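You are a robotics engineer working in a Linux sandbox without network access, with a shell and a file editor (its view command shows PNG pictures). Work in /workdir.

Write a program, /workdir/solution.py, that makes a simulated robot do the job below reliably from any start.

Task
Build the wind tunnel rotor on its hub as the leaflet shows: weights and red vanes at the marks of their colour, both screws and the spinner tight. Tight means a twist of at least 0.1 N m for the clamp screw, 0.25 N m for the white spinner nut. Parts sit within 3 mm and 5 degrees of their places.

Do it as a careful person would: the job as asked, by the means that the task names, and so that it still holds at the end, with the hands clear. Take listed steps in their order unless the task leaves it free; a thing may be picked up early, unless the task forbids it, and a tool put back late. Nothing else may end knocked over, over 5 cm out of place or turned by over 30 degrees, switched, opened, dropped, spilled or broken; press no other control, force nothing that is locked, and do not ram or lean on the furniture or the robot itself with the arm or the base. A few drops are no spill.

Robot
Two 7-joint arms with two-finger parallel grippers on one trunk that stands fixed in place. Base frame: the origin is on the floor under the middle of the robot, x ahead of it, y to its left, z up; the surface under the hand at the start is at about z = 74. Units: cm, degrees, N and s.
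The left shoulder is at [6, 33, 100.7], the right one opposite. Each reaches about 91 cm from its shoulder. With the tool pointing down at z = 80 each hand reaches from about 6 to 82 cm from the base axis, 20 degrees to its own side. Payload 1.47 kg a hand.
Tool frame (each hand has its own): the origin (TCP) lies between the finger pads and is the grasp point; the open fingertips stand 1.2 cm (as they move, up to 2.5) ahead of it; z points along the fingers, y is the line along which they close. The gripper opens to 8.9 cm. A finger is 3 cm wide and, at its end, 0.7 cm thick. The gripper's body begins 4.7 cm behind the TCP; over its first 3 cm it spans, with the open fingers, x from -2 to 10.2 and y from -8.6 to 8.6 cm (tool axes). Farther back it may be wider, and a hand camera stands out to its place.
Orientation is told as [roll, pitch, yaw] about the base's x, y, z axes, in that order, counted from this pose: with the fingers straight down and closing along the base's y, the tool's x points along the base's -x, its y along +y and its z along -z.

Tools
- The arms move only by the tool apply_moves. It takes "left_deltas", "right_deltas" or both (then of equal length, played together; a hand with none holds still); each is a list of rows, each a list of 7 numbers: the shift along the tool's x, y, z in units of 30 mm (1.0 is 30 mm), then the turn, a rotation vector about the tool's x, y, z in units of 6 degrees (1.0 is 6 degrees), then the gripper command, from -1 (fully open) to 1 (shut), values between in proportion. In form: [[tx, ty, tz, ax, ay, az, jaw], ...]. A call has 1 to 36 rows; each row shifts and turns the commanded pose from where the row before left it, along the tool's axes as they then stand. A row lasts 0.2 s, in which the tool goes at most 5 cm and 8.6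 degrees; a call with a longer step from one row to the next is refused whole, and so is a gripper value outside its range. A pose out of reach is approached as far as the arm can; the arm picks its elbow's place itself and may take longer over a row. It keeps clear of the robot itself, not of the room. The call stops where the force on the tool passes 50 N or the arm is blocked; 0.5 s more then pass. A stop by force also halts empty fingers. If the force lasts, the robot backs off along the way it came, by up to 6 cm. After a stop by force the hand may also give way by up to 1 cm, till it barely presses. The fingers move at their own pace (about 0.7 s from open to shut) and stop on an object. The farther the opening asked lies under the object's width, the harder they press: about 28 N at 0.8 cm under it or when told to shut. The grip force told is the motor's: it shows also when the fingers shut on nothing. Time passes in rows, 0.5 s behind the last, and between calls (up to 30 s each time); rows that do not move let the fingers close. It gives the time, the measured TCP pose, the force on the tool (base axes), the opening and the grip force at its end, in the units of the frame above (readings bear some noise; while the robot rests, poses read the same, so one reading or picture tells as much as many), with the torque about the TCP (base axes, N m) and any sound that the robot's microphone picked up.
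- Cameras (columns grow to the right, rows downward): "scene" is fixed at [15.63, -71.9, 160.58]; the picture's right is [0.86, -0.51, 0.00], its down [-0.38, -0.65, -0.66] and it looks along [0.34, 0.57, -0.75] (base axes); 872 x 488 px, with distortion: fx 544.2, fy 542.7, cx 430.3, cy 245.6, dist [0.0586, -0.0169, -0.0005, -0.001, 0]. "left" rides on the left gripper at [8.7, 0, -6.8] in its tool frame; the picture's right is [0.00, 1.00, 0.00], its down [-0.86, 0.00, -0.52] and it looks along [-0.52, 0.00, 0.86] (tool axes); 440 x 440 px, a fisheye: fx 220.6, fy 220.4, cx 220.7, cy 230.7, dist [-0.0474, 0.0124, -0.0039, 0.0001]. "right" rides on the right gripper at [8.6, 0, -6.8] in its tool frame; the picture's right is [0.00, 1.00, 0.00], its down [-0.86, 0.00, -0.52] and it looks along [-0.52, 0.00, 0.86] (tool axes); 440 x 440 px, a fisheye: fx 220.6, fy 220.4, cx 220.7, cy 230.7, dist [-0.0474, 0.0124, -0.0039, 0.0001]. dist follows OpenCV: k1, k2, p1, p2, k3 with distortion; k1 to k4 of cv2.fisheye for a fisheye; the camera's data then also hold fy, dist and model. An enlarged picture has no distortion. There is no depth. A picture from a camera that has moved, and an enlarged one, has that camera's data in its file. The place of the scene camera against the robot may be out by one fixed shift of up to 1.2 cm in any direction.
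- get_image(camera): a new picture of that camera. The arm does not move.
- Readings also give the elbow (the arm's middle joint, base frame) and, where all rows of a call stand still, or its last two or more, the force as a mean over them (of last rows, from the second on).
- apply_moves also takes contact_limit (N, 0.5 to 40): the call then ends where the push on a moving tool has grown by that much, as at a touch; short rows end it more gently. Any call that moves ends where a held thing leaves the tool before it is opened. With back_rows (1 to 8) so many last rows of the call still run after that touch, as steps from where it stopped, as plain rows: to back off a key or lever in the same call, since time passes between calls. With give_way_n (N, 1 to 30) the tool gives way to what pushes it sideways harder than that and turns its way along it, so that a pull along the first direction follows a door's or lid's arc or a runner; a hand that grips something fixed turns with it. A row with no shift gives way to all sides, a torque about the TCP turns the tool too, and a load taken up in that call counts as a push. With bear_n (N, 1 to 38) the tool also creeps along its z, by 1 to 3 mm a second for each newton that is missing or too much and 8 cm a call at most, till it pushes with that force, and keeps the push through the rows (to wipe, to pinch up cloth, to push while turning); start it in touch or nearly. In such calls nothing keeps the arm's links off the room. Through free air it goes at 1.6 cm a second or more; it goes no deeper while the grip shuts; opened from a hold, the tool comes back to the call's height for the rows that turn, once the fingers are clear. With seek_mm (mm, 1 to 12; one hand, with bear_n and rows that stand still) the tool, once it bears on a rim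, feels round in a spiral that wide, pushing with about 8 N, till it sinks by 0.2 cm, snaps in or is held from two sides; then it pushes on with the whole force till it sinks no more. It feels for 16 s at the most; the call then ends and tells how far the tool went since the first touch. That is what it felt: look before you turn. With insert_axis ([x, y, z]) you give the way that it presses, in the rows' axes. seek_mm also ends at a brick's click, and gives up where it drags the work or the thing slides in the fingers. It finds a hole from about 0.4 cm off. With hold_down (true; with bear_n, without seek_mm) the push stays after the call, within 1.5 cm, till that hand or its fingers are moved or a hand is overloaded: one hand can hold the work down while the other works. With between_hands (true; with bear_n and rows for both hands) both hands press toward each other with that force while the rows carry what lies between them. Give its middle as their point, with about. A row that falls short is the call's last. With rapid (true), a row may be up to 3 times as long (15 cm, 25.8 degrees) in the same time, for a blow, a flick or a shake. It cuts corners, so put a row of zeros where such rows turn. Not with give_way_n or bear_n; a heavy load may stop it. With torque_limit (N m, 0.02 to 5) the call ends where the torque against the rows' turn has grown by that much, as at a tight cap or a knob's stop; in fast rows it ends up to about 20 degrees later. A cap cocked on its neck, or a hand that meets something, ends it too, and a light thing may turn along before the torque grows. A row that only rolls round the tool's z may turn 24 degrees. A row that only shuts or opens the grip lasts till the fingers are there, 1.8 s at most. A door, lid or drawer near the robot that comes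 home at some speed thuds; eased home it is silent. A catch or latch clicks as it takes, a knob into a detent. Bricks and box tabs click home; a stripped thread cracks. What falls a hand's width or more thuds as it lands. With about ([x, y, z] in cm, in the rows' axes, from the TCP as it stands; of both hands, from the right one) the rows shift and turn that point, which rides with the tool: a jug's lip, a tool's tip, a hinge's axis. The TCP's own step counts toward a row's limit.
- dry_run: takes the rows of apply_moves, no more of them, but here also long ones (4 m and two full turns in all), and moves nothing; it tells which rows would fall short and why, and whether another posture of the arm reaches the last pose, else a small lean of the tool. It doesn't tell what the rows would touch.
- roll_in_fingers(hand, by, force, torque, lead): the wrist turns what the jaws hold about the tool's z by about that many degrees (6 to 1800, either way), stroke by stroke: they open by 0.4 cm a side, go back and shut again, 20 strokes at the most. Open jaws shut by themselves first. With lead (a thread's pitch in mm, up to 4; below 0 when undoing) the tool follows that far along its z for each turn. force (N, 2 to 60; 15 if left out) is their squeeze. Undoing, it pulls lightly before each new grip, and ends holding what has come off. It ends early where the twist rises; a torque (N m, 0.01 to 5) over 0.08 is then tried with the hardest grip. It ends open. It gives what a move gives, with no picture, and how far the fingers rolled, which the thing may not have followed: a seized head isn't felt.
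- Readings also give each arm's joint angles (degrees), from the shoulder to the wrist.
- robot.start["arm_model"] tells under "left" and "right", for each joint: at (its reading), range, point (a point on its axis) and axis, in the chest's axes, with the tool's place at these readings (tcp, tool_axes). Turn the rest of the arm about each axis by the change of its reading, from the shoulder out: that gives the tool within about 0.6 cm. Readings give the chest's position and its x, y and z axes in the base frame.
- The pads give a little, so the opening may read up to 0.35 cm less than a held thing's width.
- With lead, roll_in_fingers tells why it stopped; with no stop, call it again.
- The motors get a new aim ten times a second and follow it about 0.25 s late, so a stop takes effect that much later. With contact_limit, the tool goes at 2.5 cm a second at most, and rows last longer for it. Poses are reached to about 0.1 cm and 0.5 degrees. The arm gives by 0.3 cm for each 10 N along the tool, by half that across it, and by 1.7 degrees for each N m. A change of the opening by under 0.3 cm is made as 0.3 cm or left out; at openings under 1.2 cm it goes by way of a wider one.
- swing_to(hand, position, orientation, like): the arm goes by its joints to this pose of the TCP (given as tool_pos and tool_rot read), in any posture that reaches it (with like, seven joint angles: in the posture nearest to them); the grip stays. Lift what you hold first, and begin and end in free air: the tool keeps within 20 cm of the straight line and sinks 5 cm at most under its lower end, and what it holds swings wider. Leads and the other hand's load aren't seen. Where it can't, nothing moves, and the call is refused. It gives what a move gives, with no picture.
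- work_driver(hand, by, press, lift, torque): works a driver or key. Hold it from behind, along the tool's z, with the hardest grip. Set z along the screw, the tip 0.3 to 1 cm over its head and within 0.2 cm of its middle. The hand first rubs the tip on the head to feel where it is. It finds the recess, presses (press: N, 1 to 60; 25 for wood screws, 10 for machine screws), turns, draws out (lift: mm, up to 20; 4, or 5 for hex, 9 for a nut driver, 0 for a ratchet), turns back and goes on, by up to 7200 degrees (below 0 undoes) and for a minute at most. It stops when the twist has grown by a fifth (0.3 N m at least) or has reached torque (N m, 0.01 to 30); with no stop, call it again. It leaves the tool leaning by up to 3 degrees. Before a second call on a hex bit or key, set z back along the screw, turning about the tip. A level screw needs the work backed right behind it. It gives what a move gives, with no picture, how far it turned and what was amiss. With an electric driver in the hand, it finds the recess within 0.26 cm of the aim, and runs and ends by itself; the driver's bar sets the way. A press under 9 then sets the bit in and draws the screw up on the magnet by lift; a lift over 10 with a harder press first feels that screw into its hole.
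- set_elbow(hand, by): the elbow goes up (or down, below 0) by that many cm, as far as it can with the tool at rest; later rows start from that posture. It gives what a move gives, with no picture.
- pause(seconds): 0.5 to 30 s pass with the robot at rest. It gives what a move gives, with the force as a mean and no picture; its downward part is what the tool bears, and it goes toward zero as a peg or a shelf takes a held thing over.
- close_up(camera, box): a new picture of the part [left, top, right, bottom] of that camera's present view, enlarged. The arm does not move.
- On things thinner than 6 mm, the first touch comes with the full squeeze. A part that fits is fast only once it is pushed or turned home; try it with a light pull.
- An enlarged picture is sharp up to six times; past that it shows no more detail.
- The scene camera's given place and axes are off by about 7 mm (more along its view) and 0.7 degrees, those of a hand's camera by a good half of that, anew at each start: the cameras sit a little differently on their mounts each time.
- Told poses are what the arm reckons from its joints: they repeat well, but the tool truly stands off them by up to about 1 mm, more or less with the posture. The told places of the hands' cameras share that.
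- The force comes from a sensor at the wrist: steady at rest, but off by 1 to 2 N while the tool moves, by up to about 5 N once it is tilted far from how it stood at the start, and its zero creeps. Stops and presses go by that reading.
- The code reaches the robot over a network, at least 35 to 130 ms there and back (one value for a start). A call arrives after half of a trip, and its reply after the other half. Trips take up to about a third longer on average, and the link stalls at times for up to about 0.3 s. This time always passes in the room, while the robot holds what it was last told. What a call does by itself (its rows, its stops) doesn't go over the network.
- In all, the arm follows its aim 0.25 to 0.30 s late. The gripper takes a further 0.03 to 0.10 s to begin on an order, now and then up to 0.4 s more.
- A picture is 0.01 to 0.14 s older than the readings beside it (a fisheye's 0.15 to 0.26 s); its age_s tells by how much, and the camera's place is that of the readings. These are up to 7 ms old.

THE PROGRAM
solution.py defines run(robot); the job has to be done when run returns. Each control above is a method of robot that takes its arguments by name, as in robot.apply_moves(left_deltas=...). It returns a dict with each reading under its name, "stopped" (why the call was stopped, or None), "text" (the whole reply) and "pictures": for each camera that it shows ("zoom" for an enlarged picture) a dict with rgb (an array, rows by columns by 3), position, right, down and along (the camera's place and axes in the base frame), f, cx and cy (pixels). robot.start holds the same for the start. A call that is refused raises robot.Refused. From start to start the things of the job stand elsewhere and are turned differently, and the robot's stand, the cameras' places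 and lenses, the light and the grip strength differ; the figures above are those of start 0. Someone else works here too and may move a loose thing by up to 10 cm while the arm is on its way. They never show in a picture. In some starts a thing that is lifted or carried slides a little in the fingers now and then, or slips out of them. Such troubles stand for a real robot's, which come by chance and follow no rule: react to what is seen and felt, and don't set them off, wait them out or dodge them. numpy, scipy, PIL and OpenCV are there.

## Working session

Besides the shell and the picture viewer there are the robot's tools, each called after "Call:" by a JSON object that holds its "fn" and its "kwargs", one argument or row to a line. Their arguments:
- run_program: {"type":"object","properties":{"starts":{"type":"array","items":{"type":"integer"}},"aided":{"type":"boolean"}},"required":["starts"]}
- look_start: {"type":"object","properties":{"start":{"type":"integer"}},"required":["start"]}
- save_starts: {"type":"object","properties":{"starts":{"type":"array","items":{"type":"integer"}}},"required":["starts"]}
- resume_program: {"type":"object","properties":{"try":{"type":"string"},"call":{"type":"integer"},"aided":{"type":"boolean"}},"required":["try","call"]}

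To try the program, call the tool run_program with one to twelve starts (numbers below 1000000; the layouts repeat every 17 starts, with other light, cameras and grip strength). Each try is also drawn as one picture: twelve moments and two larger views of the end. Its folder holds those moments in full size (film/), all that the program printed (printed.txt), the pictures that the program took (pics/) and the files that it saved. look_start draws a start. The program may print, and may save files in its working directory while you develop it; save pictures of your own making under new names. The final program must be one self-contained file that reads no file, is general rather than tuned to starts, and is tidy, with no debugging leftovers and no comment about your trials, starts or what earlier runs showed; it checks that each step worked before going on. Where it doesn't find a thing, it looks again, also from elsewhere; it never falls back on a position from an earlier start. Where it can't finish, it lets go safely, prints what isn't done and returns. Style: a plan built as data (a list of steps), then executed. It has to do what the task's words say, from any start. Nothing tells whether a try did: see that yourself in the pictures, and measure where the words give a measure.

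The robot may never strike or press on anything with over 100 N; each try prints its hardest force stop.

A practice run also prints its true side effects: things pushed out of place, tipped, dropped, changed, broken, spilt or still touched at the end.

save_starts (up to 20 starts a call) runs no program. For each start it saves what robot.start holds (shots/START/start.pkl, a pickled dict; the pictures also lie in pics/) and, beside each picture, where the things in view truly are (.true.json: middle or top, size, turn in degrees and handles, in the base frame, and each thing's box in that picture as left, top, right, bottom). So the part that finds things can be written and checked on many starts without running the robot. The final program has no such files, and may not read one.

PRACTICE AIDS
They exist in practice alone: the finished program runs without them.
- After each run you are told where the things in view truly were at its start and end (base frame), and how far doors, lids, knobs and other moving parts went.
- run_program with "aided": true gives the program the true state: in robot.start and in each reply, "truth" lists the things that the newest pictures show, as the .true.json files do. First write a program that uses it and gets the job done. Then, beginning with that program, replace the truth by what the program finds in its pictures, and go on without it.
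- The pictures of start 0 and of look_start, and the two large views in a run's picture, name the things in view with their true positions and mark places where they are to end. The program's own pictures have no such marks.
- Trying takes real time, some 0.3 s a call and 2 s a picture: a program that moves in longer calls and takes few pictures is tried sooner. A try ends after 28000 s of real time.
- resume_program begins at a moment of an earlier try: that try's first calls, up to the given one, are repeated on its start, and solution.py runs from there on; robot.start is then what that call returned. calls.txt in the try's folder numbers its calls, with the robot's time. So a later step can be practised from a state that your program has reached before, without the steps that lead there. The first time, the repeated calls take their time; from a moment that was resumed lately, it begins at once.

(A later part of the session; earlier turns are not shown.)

```bash
cd /workdir; cat src/25_models.py src/27_world.py src/28_kinds.py
```

```text
# ------------------------------------------------------------------ models

BENCH = 74.0
FULL_OPENING = 8.87


def tip_of(opening):
    """How far the fingertips stand ahead of the TCP."""
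    return math.sqrt(5.47 ** 2 - (opening / 2 - 0.85) ** 2) - 2.93


def finger_pieces(opening):
    """Both fingers with their links, in the tool's frame."""
    t, y = tip_of(opening), opening / 2
    one = [box(-1.55, 1.55, y, y + 0.7, t - 4.0, t),
           box(-0.8, 0.8, y, y + 1.35, t - 4.6, t - 0.9),
           np.vstack([box(-1.45, 1.45, y + 0.3, y + 1.7, t - 4.1, t - 4.1),
                      box(-1.45, 1.45, 0.75 * y + 0.3, y + 2.0, -4.7, -4.7),
                      box(-0.8, 0.8, y + 2, 5.35 + 0.74 * y, -4.7 - 0.55 * y, -3.5 - 0.7 * y)])]
    return one + [piece * (1, -1, 1) for piece in one]


PALM = box(-2.3, 2.4, -5.1, 5.1, -8, -4.7)
HAND_BODY = [np.vstack([box(-2.3, 2.3, -5.1, 5.1, -4.7, -4.7), box(-3.8, 3.8, -4.8, 4.8, -15, -15)]),
             box(-5.8, -3.0, -2.2, 2.2, -12, -8),
             np.vstack([box(7.3, 11, -1.3, 1.3, -9.9, -6.4), box(3, 4, -0.6, 0.6, -13, -11.5)]),
             lathe((4.6, -15), (5.0, -29), sides=8)]
FOREARM_SHAPE = [np.vstack([put(turn(x=90), lathe((4.5, -8.2), (4.5, 8.2), sides=12)), lathe((5.3, 17), sides=12)]),
                 lathe((5.3, 17), (8, 38), sides=12)]

HUB_HEIGHT = 6.6
BOLT_CIRCLE, SOCKET_CIRCLE, SWEEP = 3.6, 6.8, 16.6
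SHAFT_TOP, POST_HEIGHT = 7.9, 1.4
SHAFT = [lathe((0.77, 0), (0.77, 6.35), (0.5, 6.55)), lathe((0.5, 6.5), (0.5, SHAFT_TOP))]
POST = lathe((0.62, 0), (0.62, POST_HEIGHT), sides=12)
HUB_BODY = lathe((8.4, -2.4), (8.4, 0), sides=48)
HUB_RINGS = [ray(22.5 + 90 * k, BOLT_CIRCLE) for k in range(4)]
PIN_HOLES = [ray(angle, BOLT_CIRCLE) for angle in (-22.5, 157.5)]
POSTS = [ray(angle, BOLT_CIRCLE) for angle in (67.5, 247.5)]
SOCKETS = [turn(z=45 * k) @ shift(x=SOCKET_CIRCLE) for k in range(8)]
RED_MARKS = [box(s * 5.51, s * 8.1, u * 0.757, u * 1.542, 0, 0) for s in (1, -1) for u in (1, -1)]
HUB_MARKS = [([lathe((1.234, 0)) + p for p in HUB_RINGS], "vivid"), (RED_MARKS, "red")]


def blade_pieces():
    stations = ((1.2, 0.5, 0.45), (1.78, 0.62, 0.42), (2.47, 0.9, 0.33), (3.8, 1.91, 0.3),
                (4.84, 1.92, 0.3), (8.36, 1.64, 0.17), (9.29, 1.39, 0.13), (9.81, 0.92, 0.08))
    a = np.radians(np.arange(0, 360, 22.5))
    cuts = [put(shift(x, 0, 0.7) @ turn(x=blade_twist(x)), np.c_[0 * a, c * np.cos(a), t * np.sin(a)])
            for x, c, t in stations]
    return [np.vstack(cuts[:2]), np.vstack(cuts[1:3]), np.vstack(cuts[2:])]


def blade_twist(x):
    return 38.3 - 2.76 * (x - 1.3)


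# A vane's origin is under the middle of its root block; x runs to the tip.
BLOCK = soft_box(-1.2, 1.2, -0.9, 0.9, 0, 1.38, 0.07)
TENON = np.vstack([box(-0.9, 0.9, -0.5, 0.5, -1.66, 0), box(-0.75, 0.75, -0.35, 0.35, -1.81, 0)])
BLADE = blade_pieces()
VANE = [BLOCK, TENON, *BLADE]

# Round parts have their origin in the middle of their foot.
WEIGHT = [lathe((0.6, 0), (0.7, 0.1), (0.7, 2.7), (0.6, 2.8))]
PIN = [lathe((0.45, 0), (0.6, 0.18), (0.6, 4.22), (0.45, 4.4))]
SHANK, HEAD = 1.0, 0.55
SCREW = [lathe((0.22, 0), (0.29, 0.08), (0.29, SHANK)),
         lathe((0.5, SHANK), (0.54, SHANK + 0.05), (0.54, SHANK + HEAD - 0.15), (0.42, SHANK + HEAD))]
DISC_THICKNESS = 0.32
DISC = [lathe((7.8, 0), (7.8, DISC_THICKNESS), sides=64), lathe((1.9, DISC_THICKNESS), (1.9, 2.0), (1.8, 2.1))]
YELLOW_RING = [lathe((2.6, 0), (2.7, 0.1), (2.7, 1.7), (2.6, 1.8))]
GREEN_RING = [lathe((2.6, 0), (2.7, 0.1), (2.7, 1.2), (2.6, 1.3))]
SPINNER = [lathe((2.7, 0), (2.7, 1.6)),
           lathe((2.6, 1.6), (2.3, 3.0), (1.8, 4.1), (1.0, 5.1), (0.15, 5.6))]

TRAY_HEIGHT = 1.5
TRAY = [soft_box(-8.4, 8.4, -4.2, 4.2, 0, TRAY_HEIGHT, 0.05)]
RACK_HEIGHT = 2.6
RACK = [soft_box(-1.7, 1.7, -16.8, 16.8, 0, RACK_HEIGHT, 0.05), box(1.7, 8.0, -16.8, 16.8, 0, 0.4)]
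RACK_SLOTS = [shift(0, 4.2 * (k - 3.5), RACK_HEIGHT) for k in range(8)]
STAND_HEIGHT = 7.0
STAND = [box(-3.4, 3.4, -5.2, 5.2, 0, STAND_HEIGHT)]

# The driver's origin is the tip of its bit.
DRIVER_BODY = soft_box(-2.1, 2.1, -2.1, 2.1, 11.5, 22.1, 0.6)
BIT_TIP = lathe((0.04, 0), (0.28, 0.75), (0.28, 2.0))
DRIVER_SHAPE = [DRIVER_BODY, BIT_TIP, lathe((0.32, 2.0), (0.32, 8.6), sides=12),
                lathe((0.55, 8.6), (1.45, 9.5), (1.45, 11.4), sides=12), box(-3.15, 3.15, -0.4, 0.4, 10.0, 10.8)]
IN_STAND = shift(z=0.5)


# ------------------------------------------------------- things, clearance

def planes_of(piece):
    return np.unique(np.round(ConvexHull(piece).equations, 3), axis=0)


def middle_of(pieces):
    corners = np.vstack(pieces)
    return (corners.min(0) + corners.max(0)) / 2


def skin(pieces, spacing, extra=0.0):
    """Points all over these pieces; the fourth column is the extra room that each asks for."""
    points = []
    for piece in pieces:
        for a, b, c in piece[ConvexHull(piece).simplices]:
            n = math.ceil(max(norm(b - a), norm(c - a), norm(c - b)) / spacing)
            u, v = np.array([(i, j) for i in range(n + 1) for j in range(n + 1 - i)]).T / n
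            points.append(a + np.outer(u, b - a) + np.outer(v, c - a))
    points = np.vstack([*pieces, *points])
    points = points[np.unique(np.round(points / (0.7 * spacing)), axis=0, return_index=True)[1]]
    return np.c_[points, np.full(len(points), extra)]


def carried(where, points):
    return np.c_[put(where, points[:, :3]), points[:, 3]]


class Kind:
    """A sort of thing.

    colour: what it is spotted by. features: the (shape, colour) pairs that its pose is fitted
    by. rests: the (roll, pitch) angles at which it can lie. mark: the part of it that shows
    its colour as it stands, if not the whole. alike: the turns that leave it looking the same.
    """

    def __init__(self, name, shape, colour=None, features=None, rests=((0, 0),), mark=None, alike=None):
        self.name, self.shape, self.colour = name, shape, colour
        self.features = features or [(shape, colour)]
        self.mark = mark or shape
        self.alike = alike or [np.eye(4)]
        self.round = len(self.alike) > 2
        self.corners = np.vstack(shape)
        self.middle = middle_of(shape)
        self.radius = float(np.linalg.norm(self.corners - self.middle, axis=1).max())
        self.solids = [(planes_of(p), p.min(0), p.max(0)) for p in shape]
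        self.rests = [self.settled(turn(y=pitch) @ turn(x=roll)) for roll, pitch in rests]

    def settled(self, where, floor=BENCH):
        """This pose, raised or lowered till the thing stands on the floor given."""
        return moved(where, (floor - put(where, self.corners)[:, 2].min()) * EZ)

    def marked(self, where):
        return placed(where, self.mark if tilt_of(where) < 10 else self.shape)

    def skin(self):
        return skin(self.shape, 0.4 + self.radius / 20)


class Thing:
    """A thing at its place. It is sure once its pose is known well enough to plan a grip by."""

    def __init__(self, kind, where, quality=1.0, sure=False):
        self.kind, self.where, self.quality, self.sure = kind, where, quality, sure
        self.fitted = self.tight = self.shut_in = False

    @property
    def middle(self):
        return put(self.where, self.kind.middle)

    @property
    def corners(self):
        return put(self.where, self.kind.corners)

    @property
    def pieces(self):
        return placed(self.where, self.kind.shape)

    def distance(self, points, most):
        """The least distance from these points to the thing, told up to most."""
        span = most + points[:, 3].max()
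        near = points[np.linalg.norm(points[:, :3] - self.middle, axis=1) < self.kind.radius + span]
        local = put(inv(self.where), near[:, :3])
        for planes, low, high in self.kind.solids if len(near) else ():
            k = ((local > low - span) & (local < high + span)).all(1)
            if k.any():
                most = min(most, ((local[k] @ planes[:, :3].T + planes[:, 3]).max(1) - near[k, 3]).min())
        return float(most)

    def hides(self, points, eye):
        """Which of these points lie in the thing, or behind it as seen from the eye."""
        hidden = np.zeros(len(points), bool)
        sight = points - eye
        aside = np.linalg.norm(np.cross(sight, self.middle - eye), axis=1) / np.linalg.norm(sight, axis=1)
        if aside.min() < self.kind.radius:
            local = put(inv(self.where), np.vstack([eye, points]))
            for planes, _, _ in self.kind.solids:
                out = local @ planes[:, :3].T + planes[:, 3] + 0.04
                crossing = out[1:] / np.where(np.abs(out[1:] - out[0]) < 1e-9, 1e-9, out[1:] - out[0])
                enter = np.where(out[1:] > 0, np.where(out[0] > 0, 2, crossing), 0).max(1)
                leave = np.where((out[0] > 0) & (out[1:] <= 0), crossing, 1).min(1)
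                hidden |= (enter < leave) & (out[0] > 0).any()
        return hidden


def clearance(things, points, poses, most=1.0, enough=-9.0, floor=BENCH):
    """The least distance from the things and the floor to points carried through the poses.

    The search ends as soon as it falls under enough.
    """
    middles = [thing.middle for thing in things]
    for where in poses:
        world = carried(where, points)
        low, high = (world[:, :3] - world[:, 3:]).min(0), (world[:, :3] + world[:, 3:]).max(0)
        most = min(most, low[2] - floor)
        for thing, middle in zip(things, middles):
            if most >= enough and norm(middle - np.clip(middle, low, high)) < thing.kind.radius + most:
                most = thing.distance(world, most)
        if most < enough:
            break
    return most


@functools.lru_cache(maxsize=None)
def hand(opening):
    """The gripper at this opening."""
    p = finger_pieces(opening)
    kind = Kind("hand", p + HAND_BODY)
    kind.skin = np.vstack([skin(p[0:2] + p[3:5], 0.45), skin([p[2], p[5]], 0.9, 0.25), skin(HAND_BODY, 1.3, 0.45)])
    return kind


# ------------------------------------------------------ the sorts of things

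BOTH_WAYS = [np.eye(4), turn(z=180)]
ROUND = [turn(z=angle) for angle in range(0, 360, 15)]
STANDING_OR_LYING = ((0, 0), (0, 90))
VANE_RESTS = ((-75.5, -3.1), (-12, 14), (120, 0), (165, 5))


def reversible(length):
    return ROUND + [shift(z=length) @ turn(x=180) @ spin for spin in ROUND]


def circle(radius, x=0.0, y=0.0, z=0.0):
    return lathe((radius, z)) + (x, y, 0)


FOREARM = Kind("forearm", FOREARM_SHAPE)
HUB = Kind("hub", [HUB_BODY, put(turn(z=-22.5), box(-7.5, 7.5, -7.5, 7.5, -HUB_HEIGHT, -5.0)),
                   lathe((5.5, -5.4), (5.5, -2.4), sides=12), *SHAFT, *(POST + place for place in POSTS)], "steel", HUB_MARKS)
ROTOR = Kind("rotor", [lathe((SWEEP, -0.6), (SWEEP, 2.0))])
SHEET = np.vstack([box(0, 0, -21.1, 21.1, 0, 0), box(14.3, 14.3, -21.1, 21.1, 26.3, 26.3)])
LEAFLET = Kind("leaflet", [np.vstack([SHEET, box(-0.3, 18.7, -21.3, 21.3, 0, 0)])], "print",
               [([SHEET], "print"), ([SHEET], "any")], mark=[box(0, 6, -21, 21, 0, 0)])
TRAY_HOLES = {"weight": [(x, -2.1, 0.8) for x in (-6.3, -2.1, 2.1, 6.3)],
              "pin": [(x, 2.1, 0.7) for x in (-6.3, -2.1)], "screw": [(x, 2.1, 0.38) for x in (2.1, 6.3)]}
TRAY_KIND = Kind("tray", TRAY, "wood", [(TRAY, "wood"), (
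    [circle(r, x, y, TRAY_HEIGHT) for holes in TRAY_HOLES.values() for x, y, r in holes], "any")])
RACK_KIND = Kind("rack", RACK, "not bench", [(RACK, "wood"), ([box(-1.7, 1.7, -16.8, 16.8, 2.6, 2.6)], "any")])
STAND_KIND = Kind("stand", STAND, "wood", [(STAND, "wood"), (placed(IN_STAND, [DRIVER_BODY]), "orange")])
DRIVER = Kind("driver", DRIVER_SHAPE, "orange", [([DRIVER_BODY], "orange"), ([BIT_TIP], "any")],
              rests=((90, 0),), mark=[box(-2.1, 2.1, -2.1, 2.1, 22.1, 22.1)])
BLUE_WEIGHT = Kind("blue weight", WEIGHT, "blue", rests=STANDING_OR_LYING, alike=reversible(2.8))
BRASS_WEIGHT = Kind("brass weight", WEIGHT, "yellow", rests=STANDING_OR_LYING, alike=reversible(2.8))
DOWEL = Kind("dowel pin", PIN, "metal", [(PIN, "any")], STANDING_OR_LYING, [circle(0.55, z=4.4)], reversible(4.4))
RED_VANE = Kind("red vane", VANE, "red", rests=VANE_RESTS)
BLACK_VANE = Kind("black vane", VANE, "black", rests=VANE_RESTS)
DISC_HOLES = [circle(r, s * x, s * y, 0.2) for s in (1, -1) for r, x, y in ((0.38, 3.6, 0), (0.7, 0, 3.6))]
CLAMP = Kind("clamp disc", DISC, "white", [(DISC, "steel"), (DISC_HOLES, "any")], alike=BOTH_WAYS)
CLAMP_SCREW = Kind("screw", SCREW, "metal", [(SCREW, "any")], rests=((0, 75),), alike=ROUND)
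YELLOW = Kind("yellow ring", YELLOW_RING, "yellow", alike=ROUND)
GREEN = Kind("green ring", GREEN_RING, "green", alike=ROUND)
NUT = Kind("spinner", SPINNER, "white", [(SPINNER, "any")], alike=ROUND)

# The places in the tray and the rack where each sort of part is kept.
SLOTS = {kind: (TRAY_KIND, [shift(x, y, z) for x, y, _ in TRAY_HOLES[holes]])
         for kind, holes, z in ((BLUE_WEIGHT, "weight", 0.6), (BRASS_WEIGHT, "weight", 0.6), (DOWEL, "pin", 0.6),
                                (CLAMP_SCREW, "screw", 1.12))}
SLOTS[RED_VANE] = SLOTS[BLACK_VANE] = (RACK_KIND, RACK_SLOTS)
SLOTS[DRIVER] = (STAND_KIND, [IN_STAND @ turn(z=spin) for spin in (0, -28, 28)])
# The heights of the tops that a part may fall onto, and the spots on them that could be taken for a part.
LEDGES = {TRAY_KIND: TRAY_HEIGHT, RACK_KIND: RACK_HEIGHT, HUB: 0, CLAMP: DISC_THICKNESS}
SOCKET = box(-1.1, 1.1, -0.7, 0.7, 0, 0)
SPOTS = {TRAY_KIND: [circle(r, x, y) for holes in TRAY_HOLES.values() for x, y, r in holes],
         RACK_KIND: [SOCKET + slot[1, 3] * EY for slot in RACK_SLOTS],
         HUB: [*HUB_MARKS[0][0], *RED_MARKS, *(circle(0.8) + place for place in PIN_HOLES),
               *(put(socket, SOCKET) for socket in SOCKETS)],
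         CLAMP: [hole * (1, 1, 0) for hole in DISC_HOLES]}
# The turns that a thing's colour alone, seen from above, does not tell apart.
SPINS = {LEAFLET: (0, 180), TRAY_KIND: (0, 180), RACK_KIND: (0, 180), CLAMP_SCREW: range(0, 360, 60),
         CLAMP: range(0, 180, 12)}
STOCK = ((LEAFLET, 1), (CLAMP, 1), (RACK_KIND, 1), (TRAY_KIND, 1), (YELLOW, 1), (GREEN, 1), (RED_VANE, 2),
         (BLACK_VANE, 6), (NUT, 1), (BLUE_WEIGHT, 2), (BRASS_WEIGHT, 2), (DOWEL, 2), (CLAMP_SCREW, 2))
```

```bash
cd /workdir; cat src/30_arm.py src/40_find.py
```

```text
# ------------------------------------------------------------------ an arm

def line(start, goal, step=3.0):
    """The poses of a straight path, one for each row."""
    far, angle = gap(start, goal)
    n = max(1, math.ceil(max(far / step, angle / min(8.0, 3 * step + 1))))
    return [between(start, goal, k / n) for k in range(1, n + 1)]


def through(corners, step):
    """The poses of a path that goes straight from corner to corner."""
    return [where for a, b in zip(corners, corners[1:]) if gap(a, b)[0] > 1e-6 for where in line(a, b, step)]


class Arm:
    """One arm with its gripper and camera."""

    def __init__(self, robot, name):
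        start = robot.start
        self.robot, self.name, self.reading = robot, name, start
        self.side = 1.0 if name == "left" else -1.0
        chest = pose(start["chest position"], np.array(start["chest axes"], float).T)
        self.chain = Chain(start["arm_model"][name], chest)
        self.home = upright((33, 45 * self.side, 114), 180 + 20 * self.side)
        self.aim, self.opening = self.pose, FULL_OPENING
        self.lens = start["pictures"][name]
        self.mount, self.fix = inv(self.pose) @ View(self.lens).told, np.eye(4)
        self.balance = np.ones(3, np.float32)
        self.hub = None                     # the hub's pose as this arm reckons it
        self.load, self.grip = None, None   # what it holds, and how

    def read(self, what):
        return np.array(self.reading[f"{self.name}_{what}"], float)

    @property
    def pose(self):
        r = Rotation.from_euler("xyz", self.read("tool_rot"), degrees=True).as_matrix()
        return pose(self.read("tool_pos"), r @ DOWN)

    @property
    def width(self):
        return float(self.read("gripper_width"))

    @property
    def joints(self):
        return self.read("joint angles")

    @property
    def camera(self):
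        """The camera's pose in the tool's frame."""
        return self.mount @ self.fix

    @property
    def skin(self):
        """Points on the hand and on its load, in the tool's frame."""
        points = hand(round(max(self.width, self.opening), 1)).skin
        return np.vstack([points, carried(inv(self.grip.tool), self.load.kind.skin)]) if self.load else points

    @property
    def bulk(self):
        """The hand, its load and the forearm, as things that the other arm has to avoid."""
        return [Thing(hand(round(self.width, 1)), self.pose), Thing(FOREARM, self.chain.forearm(self.joints)),
                *([self.load] if self.load else [])]

    def bearing(self, point):
        return heading(np.asarray(point) - self.chain.shoulder)

    def posture(self, goal):
        """Joint angles for this pose if it is within easy reach, else None."""
        q = self.chain.solve(goal)
        return q if q is not None and abs(q[6]) < 160 else None

    def has_strayed(self):
        """Whether the joints have drifted far from the posture that the plans count on."""
        q = self.chain.solve(self.aim)
        return q is not None and np.abs(q - self.joints).max() > 60

    # Moving.

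    def follow(self, path, **options):
        """Plays a list of poses. Returns why it was stopped, or None."""
        jaw = float(np.clip(1 - 2 * self.opening / FULL_OPENING, -1, 1))
        for i in range(0, len(path), 36):
            part = path[i:i + 36]
            steps = [inv(a) @ b for a, b in zip([self.aim] + part, part)]
            rows = [[*map(float, step[:3, 3] / 3), *map(float, rotv(step) / 6), jaw] for step in steps]
            self.reading = self.robot.apply_moves(**{self.name + "_deltas": rows}, **options)
            stopped = self.reading["stopped"]
            self.aim = self.pose if stopped else part[-1]
            self.keep_track()
            if stopped:
                return stopped
        return None

    def keep_track(self):
        """Notes where the load is now, or that it is gone."""
        if self.load:
            self.load.where = self.pose @ inv(self.grip.tool)
            if self.width < 0.4 * self.grip.width:
                thing, self.load = self.load, None
                thing.sure = False
                raise Trouble(f"the {thing.kind.name} slipped out of the {self.name} hand")

    def call(self, control, **arguments):
        """Runs one of the robot's own routines with this hand. Returns its report."""
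        self.reading = getattr(self.robot, control)(hand=self.name, **arguments)
        self.aim = self.pose
        self.keep_track()
        return self.reading["text"]

    def go(self, path, within=0.3):
        """Moves through free air, and corrects the end till it is within so many cm."""
        goal, idle = path[-1], self.read("force")
        for _ in range(4):
            if self.follow(path + [goal]) or norm(self.read("force") - idle) > 10:
                self.relax()
                raise Trouble(f"the {self.name} arm met something on its way")
            far, angle = gap(self.pose, goal)
            self.aim = between(self.aim, self.pose, 1.0 if far > 0.2 or angle > 1 else 0.6)
            if far < within and angle < 0.4 + 4 * within:
                return
            path = line(self.aim, goal)
        if far > within + 0.3 or angle > 3:
            raise Trouble(f"the {self.name} arm fell {far:.1f} cm and {angle:.0f} degrees short")

    def move(self, goal, step=3.0, within=0.3):
        self.go(line(self.aim, goal, step), within)

    def feel(self, goal, force=4.0, step=0.4, via=None):
        """Moves toward the goal till it touches something. Returns how far short it ended."""
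        via = between(self.aim, goal, 0.1) if via is None else via
        way = unit(goal[:3, 3] - via[:3, 3])
        self.follow(line(self.aim, via, step) + line(via, goal, step) + [goal], contact_limit=force)
        return float((goal[:3, 3] - self.pose[:3, 3]) @ way)

    def sink(self, height):
        """Goes straight down till it touches something. Returns how far above this height that was."""
        self.feel(moved(self.aim, (height - 0.7 - self.aim[2, 3]) * EZ), step=0.3)
        return self.pose[2, 3] - height

    def relax(self):
        """Ends a push: a move that is stopped at once takes the arm's aim back to where it stands."""
        self.follow([moved(self.aim, 0.4 * unit(self.read("force")))], contact_limit=1)
        self.aim = self.pose

    def push(self, height, force):
        """Presses down till the tool is at this height or bears this force. Returns the height reached.

        The arm gives sideways under the load; that is made up for, so that the push stays straight.
        What sticks under the full force is rocked a little, as it may be cocked in its hole.
        """
        start, idle, sways = self.pose, self.read("force"), [0, 45]
        for _ in range(30):
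            load = self.read("force") - idle
            stuck = load[2] > force - 2
            if self.pose[2, 3] < height or stuck and not sways:
                break
            step = (start - self.pose)[:3, 3] + 0.03 * load
            step[2] = -min(0.35, (force - load[2]) / 25)
            path = line(self.aim, moved(self.aim, step), 0.12)
            if stuck:
                first = sways.pop()
                path += through([path[-1], *(moved(path[-1], ray(first + a, 0.15)) for a in (0, 180, 90, 270)), path[-1]], 0.1)
            if self.follow(path):
                break
        reached = self.pose[2, 3]
        self.follow(line(self.aim, between(self.aim, self.pose, 0.85), 0.5))
        self.relax()
        return reached

    def seek(self, radius):
        """Feels round for a hole under the load."""
        down = self.aim[:3, :3].T @ -EZ
        if not self.follow([self.aim] * 3, bear_n=8, seek_mm=10 * radius, insert_axis=down.tolist()):
            self.relax()

    def open(self, opening):
        self.opening = min(opening, FULL_OPENING)
        self.follow([self.aim] * 3)

    def glide(self, start, goal, step=3.0):
        """A straight path on which the wrist turns the way that its joints allow."""
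        q0, q1 = self.joints, self.chain.solve(goal, margin=0)
        if q1 is None:
            return line(start, goal, step)
        e0, e1 = (rotv(inv(self.chain.forward(q)[0]) @ p) for q, p in ((q0, start), (q1, goal)))
        fine = [start]
        for s in np.linspace(0, 1, 13)[1:]:
            r = self.chain.forward(q0 + (q1 - q0) * s)[0][:3, :3] @ rotm(e0 + (e1 - e0) * s)
            fine += line(fine[-1], pose(start[:3, 3] * (1 - s) + goal[:3, 3] * s, r), 0.4)
        rows = [start]
        for here, after in zip(fine[1:], fine[2:]):
            far, angle = gap(rows[-1], after)
            if far > step or angle > 8.3:
                rows.append(here)
        return rows[1:] + [goal]

    def swing(self, goal):
        """Goes by the joints, into the posture that the plans count on."""
        q = self.posture(goal)
        if np.abs(q - self.joints).max() > 15:
            angles = Rotation.from_matrix(goal[:3, :3] @ DOWN).as_euler("xyz", degrees=True)
            with contextlib.suppress(self.robot.Refused):
                self.call("swing_to", position=goal[:3, 3].tolist(), orientation=angles.tolist(), like=q.tolist())

    # Looking.

    def close_up(self, points, border=0.0):
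        """An enlarged picture that holds these points and a border (cm) round them."""
        c = put(inv(self.pose @ self.camera), np.atleast_2d(points))
        depth = np.maximum(c[:, 2:], 1.0)
        low, high = ((c[:, :2] - border) / depth).min(0), ((c[:, :2] + border) / depth).max(0)
        part = self.box_for(np.clip((low + high) / 2, -1.1, 1.1), np.clip((high - low).max() / 2, 0.165, 1.2))
        view = View(self.robot.close_up(camera=self.name, box=part)["pictures"]["zoom"], self.fix)
        view.balance, view.tool = self.balance, view.told @ inv(self.mount)
        view.fingers = placed(view.tool, finger_pieces(self.width) + [PALM])
        return view

    def box_for(self, middle, half):
        """The part of the fisheye picture whose enlargement is this square of the image plane."""
        lens, s, one = self.lens, np.linspace(-1, 1, 9), np.ones(9)

        def side(x, y):
            xy = middle + half * np.c_[x, y]
            r = np.maximum(np.linalg.norm(xy, axis=1, keepdims=True), 1e-9)
            bent = sum(k * np.arctan(r) ** (2 * i + 1) for i, k in enumerate([1, *lens["dist"]]))
            return xy * bent / r * (lens["f"], lens["fy"]) + (lens["cx"], lens["cy"])
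        low = np.array([side(-one, s)[:, 0].max(), side(s, -one)[:, 1].max()])
        high = np.array([side(one, s)[:, 0].min(), side(s, one)[:, 1].min()])
        centre, last = (low + high) / 2, np.array(lens["rgb"].shape[1::-1]) - 1
        corners = np.clip([np.minimum(low, centre - 12), np.maximum(high, centre + 12)], 0, last)
        return [int(round(v)) for v in corners.ravel()]

    def viewpoints(self, target, toward, distance):
        """Tool poses that put the camera at this distance from the target, the likeliest first.

        toward is the wanted direction from the target to the camera.
        """
        bearing, choices = self.bearing(target), []
        leans = [(0, 0), *itertools.product((15, 30, 45), range(0, 360, 45))]
        for (lean, aside), spin in itertools.product(leans, range(-135, 136, 15)):
            r = rotm(ray(bearing + aside - 90, lean)) @ rotm((0, 0, bearing + 180 + spin)) @ DOWN
            for sight in (12, 22, 32):
                look = rotm((0, -sight, 0)) @ EZ
                miss = math.degrees(math.acos(np.clip(-(r @ look) @ unit(toward), -1, 1)))
                cost = miss + 0.4 * lean - 4 * (r[:, 0] @ self.aim[:3, 0])
                choices.append((cost, pose(target - r @ (self.camera[:3, 3] + look * distance), r)))
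        return [where for _, where in sorted(choices, key=lambda c: c[0])]


# ---------------------------------------------------------- finding things

class Survey:
    """Views of one area, laid over each other as seen from above."""

    CELL = 0.25

    def __init__(self, views, low, high, known=(), floor=BENCH):
        self.views, self.low, self.floor = views, np.array(low, float), floor
        self.size = tuple(int(n) for n in (np.array(high) - low) / self.CELL)
        self.weights = []
        for view in views:
            pixels = np.stack(np.meshgrid(*(np.arange(n) for n in view.size)), -1)
            steep = np.maximum(-view.rays(pixels)[..., 2], 0) ** 8
            self.weights.append(steep.astype(np.float32))
        self.cover(known)
        self.bare = self.bench = np.ones(self.size[::-1], np.uint8)

    def find_bench(self):
        """Marks where the bench is, and where it is bare."""
        other, seen = self.plan("not bench", BENCH)
        bare = cv2.morphologyEx(np.uint8((other < 0.3) * seen), cv2.MORPH_OPEN, np.ones((5, 5)))
        count, labels, stats, _ = cv2.connectedComponentsWithStats(bare)
        if count < 2:
            raise Lost("the bench is not to be seen")
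        self.bare = np.uint8(labels == 1 + np.argmax(stats[1:, cv2.CC_STAT_AREA]))
        top = cv2.fillConvexPoly(0 * bare, cv2.convexHull(cv2.findNonZero(self.bare)), 1)
        self.bench = cv2.erode(top, np.ones((7, 7)))
        return self

    def rule_out(self, place, radius):
        """Notes that the bench is not free round this place."""
        cv2.circle(self.bench, self.cells(place).tolist(), int(radius / self.CELL), 0, -1)

    def cover(self, things):
        """Leaves out what the fingers and these things hide; of wooden things, only their holes."""
        pieces = [piece for thing in things if thing.kind not in (TRAY_KIND, RACK_KIND) for piece in thing.pieces]
        for thing in (t for t in things if t.kind in LEDGES):
            pieces += placed(thing.where @ shift(z=LEDGES[thing.kind] + 0.1), SPOTS[thing.kind])
        pieces = [piece for piece in pieces if piece[:, 2].max() > self.floor + 0.05]
        for view, weight in zip(self.views, self.weights):
            weight[cv2.dilate(silhouette(view, pieces + view.fingers), np.ones((5, 5), np.uint8)) > 0] = 0

    def plan(self, colour, z):
        """How much each cell at this height has the colour, and whether it was seen."""
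        total, weights = 0.0, 1e-9
        cells = np.array([[self.CELL, 0, self.low[0]], [0, self.CELL, self.low[1]], [0, 0, z], [0, 0, 1]])
        for view, weight in zip(self.views, self.weights):
            lens = np.array([[view.f[0], 0, view.centre[0]], [0, view.f[1], view.centre[1]], [0, 0, 1]])
            both = cv2.warpPerspective(cv2.merge([channel(view, colour) * weight, weight]),
                                       lens @ inv(view.pose)[:3] @ cells, self.size,
                                       flags=cv2.INTER_LINEAR | cv2.WARP_INVERSE_MAP)
            total, weights = total + both[..., 0], weights + both[..., 1]
        return total / weights, (weights > 1e-3).astype(np.float32)

    def point(self, column, row, z=BENCH):
        return np.array([*(self.low + self.CELL * np.array([column, row])), z])

    def cells(self, points):
        return np.round((np.asarray(points)[..., :2] - self.low) / self.CELL).astype(np.int32)

    def peaks(self, plan, z, apart):
        """The high values of a plan and their places, the highest first."""
        plan = plan.copy()
        while True:
            row, column = np.unravel_index(plan.argmax(), plan.shape)
            yield float(plan[row, column]), self.point(column, row, z)
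            cv2.circle(plan, (int(column), int(row)), int(apart / self.CELL), 0, -1)

    def stencil(self, pieces, radius):
        n = int(radius / self.CELL)
        mask = np.zeros((2 * n + 1, 2 * n + 1), np.uint8)
        for piece in pieces:
            corners = piece[:, :2] / self.CELL + n
            cv2.fillConvexPoly(mask, np.round(corners[hull_of(corners)] * 16).astype(np.int32), 1, shift=4)
        return mask

    def matches(self, kind, rest, most, least=0.2):
        """The places where a thing that lies this way may be: (score, pose), the best first."""
        mark = kind.marked(rest)
        middle = middle_of(mark)
        reach = np.linalg.norm((np.vstack(mark) - middle)[:, :2], axis=1).max()
        colour, seen = self.plan(kind.colour, middle[2])
        around = colour = colour + 0.3 * (1 - seen)
        if kind.colour == "metal" and self.floor == BENCH:
            # Shadows look like metal too, but have no bare bench round them.
            around = np.maximum(colour, 1.5 * self.plan("clutter", middle[2])[0] + 1 - seen)
        rim = cv2.getStructuringElement(cv2.MORPH_ELLIPSE, (2 * int(2.5 + reach / 4) + 1,) * 2)
        circular = kind is CLAMP or kind.round and tilt_of(rest) < 1
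        yaws = np.arange(0, 360, 360 if circular else min(30, round(45 / reach)))
        best, best_yaw = np.zeros_like(colour), np.zeros_like(colour)
        for yaw in yaws:
            inside = self.stencil(placed(turn(z=yaw) @ pose(-middle), mark), reach + 2.5)
            band = cv2.dilate(inside, rim) - inside
            score = cv2.filter2D(colour, -1, inside / inside.sum()) - cv2.filter2D(around, -1, band / band.sum())
            best_yaw[score > best] = yaw
            best = np.maximum(best, score)
        peaks = itertools.islice(self.peaks(best * self.bench, middle[2], 1.2 + 0.3 * reach), most)
        return [(score, pose(place) @ turn(z=best_yaw.T[tuple(self.cells(place))]) @ pose(-middle) @ rest)
                for score, place in peaks if score > least]


def spot_hub(survey):
    """The best match for the hub's coloured marks: (score up to 1, pose)."""
    top = BENCH + HUB_HEIGHT
    red, vivid, white = (survey.plan(colour, top)[0] for colour in ("red", "vivid", "white"))
    face = survey.stencil([HUB_BODY], 9).astype(np.float32)
    best = (0.0, None)
    for yaw in range(-90, 90, 5):
        score = cv2.filter2D(white, -1, face / face.sum())
        for plan, (shape, _) in zip((vivid, red), HUB_MARKS):
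            marks = survey.stencil(placed(turn(z=yaw), shape), 9)
            score *= np.maximum(cv2.filter2D(plan, -1, (1.2 * marks - 0.2 * face) / marks.sum()), 0)
        score, place = next(survey.peaks(score, top, 1))
        if score > best[0]:
            best = (score, pose(place) @ turn(z=yaw))
    return best


def best_views(views, point, most=3):
    """The views that show this point best."""
    def merit(view):
        off = np.abs(view.project(point) / view.size - 0.5).max()
        return unit(view.eye - point)[2] - 2 * max(off - 0.3, 0)
    return sorted((v for v in views if v.shows(v.project(point), 5)), key=merit, reverse=True)[:most]


def presence(views, colour, pieces):
    """How much of this colour the views show where these pieces are."""
    shares = [cv2.mean(channel(view, colour), silhouette(view, pieces))[0]
              for view in best_views(views, middle_of(pieces))]
    return float(np.mean(shares)) if shares else 0.0


def weigh(views, kind, guess, freedom, search, known):
    """The thing that fits these views best near the guess, with a quality from 0 to 1."""
    views = best_views(views, middle_of(kind.marked(guess)))
    where, share = fit(views, kind.features, guess, freedom, 0.35, search, known)
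    return Thing(kind, where, share * min(1.0, 2 * presence(views, kind.colour, kind.marked(where))))


def is_new(thing, known):
    return all(norm(thing.middle - other.middle) > 0.5 + 0.5 * min(thing.kind.radius, other.kind.radius)
               for other in known if other.kind.radius < 2 * thing.kind.radius)


def is_at_rest(thing, known):
    """Whether a thing lies on something, and is not a round part that is sunk into it."""
    def room(things):
        return clearance(things, thing.kind.skin, [thing.where])
    return room(known) < 0.7 and not (thing.kind.round and room([t for t in known if t.kind in LEDGES]) < -0.5)


def in_holders(survey, kind, known, seats=()):
    """What may be parts of this kind at their places in the tray or the rack, or in these seats."""
    holder, slots = SLOTS.get(kind, (None, []))
    places = [*seats, *(thing.where @ slot for thing in known if thing.kind is holder for slot in slots)]
    freedom = (0.4, 0.4, 0, 0, 0, 8) if kind is DRIVER else (0.1, 0.1, 0, 0, 0, 0 if kind.round else 2)
    return [weigh(survey.views, kind, where, freedom, 0, known) for where in places
            if is_new(Thing(kind, where), known) and presence(survey.views, kind.colour, kind.marked(where)) > 0.2]


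def lying_about(survey, kind, known, propped=False):
    """What may be things of this kind lying on the survey's floor, flat or propped up by something."""
    matches = [match for rest in kind.rests for match in survey.matches(kind, kind.settled(rest, survey.floor), 3)]
    freedom, search = ((1, 1, 2, 15, 15, 15), 2.0) if propped else ((1, 1, 0, 0, 0, 10), 2.5 if kind is LEAFLET else 0.6)
    things = []
    for (score, where), spin in itertools.product(matches, SPINS.get(kind, (0,))):
        centre = pose(middle_of(kind.marked(where)))
        where = centre @ turn(z=spin) @ inv(centre) @ where
        faces_away = kind is LEAFLET and where[:2, 0] @ unit(where[:2, 3]) < 0.4
        if score > 0.55 * max(s for s, _ in matches) and not faces_away and is_new(Thing(kind, where), known):
            thing = weigh(survey.views, kind, where, freedom, search, known)
            thing.quality = thing.quality * min(1.0, 0.3 + 1.3 * score) - 0.08 * propped
            things += [thing] if is_at_rest(thing, known) else []
    return things


def on_ledges(views, kind, known):
    """What may be parts of this kind that have fallen onto the tray, the rack, the hub or the disc."""
    things = []
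    for bearer in (t for t in known if t.kind in LEDGES and kind in GRIPS):
        seeing = [view for view in views if silhouette(view, bearer.pieces, 0.1).any()]
        middle, half = bearer.middle[:2], bearer.kind.radius + 2 * kind.radius
        if len(seeing) > 1:
            survey = Survey(seeing, middle - half, middle + half, known, bearer.where[2, 3] + LEDGES[bearer.kind])
            things += lying_about(survey, kind, known) + lying_about(survey, kind, known, propped=True)
    return things


def spot(survey, kind, count, known):
    """Up to count things of this kind that are not among the known ones."""
    found, maybe = [], in_holders(survey, kind, known)

    def accept(least, sure_from=0.45):
        before = len(found)
        for thing in sorted(maybe, key=lambda t: -t.quality):
            if len(found) < count and thing.quality > least and is_new(thing, known + found):
                thing.sure = thing.quality > sure_from and tilt_of(thing.where) < 1 and kind is not CLAMP
                found.append(thing)
                survey.cover([thing])
        return len(found) > before

    accept(0.5)
    while len(found) < count:
        maybe += lying_about(survey, kind, known + found)
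        if not accept(0.25):
            maybe += on_ledges(survey.views, kind, known + found)
            accept(0.3, sure_from=1)
            break
    return found
```

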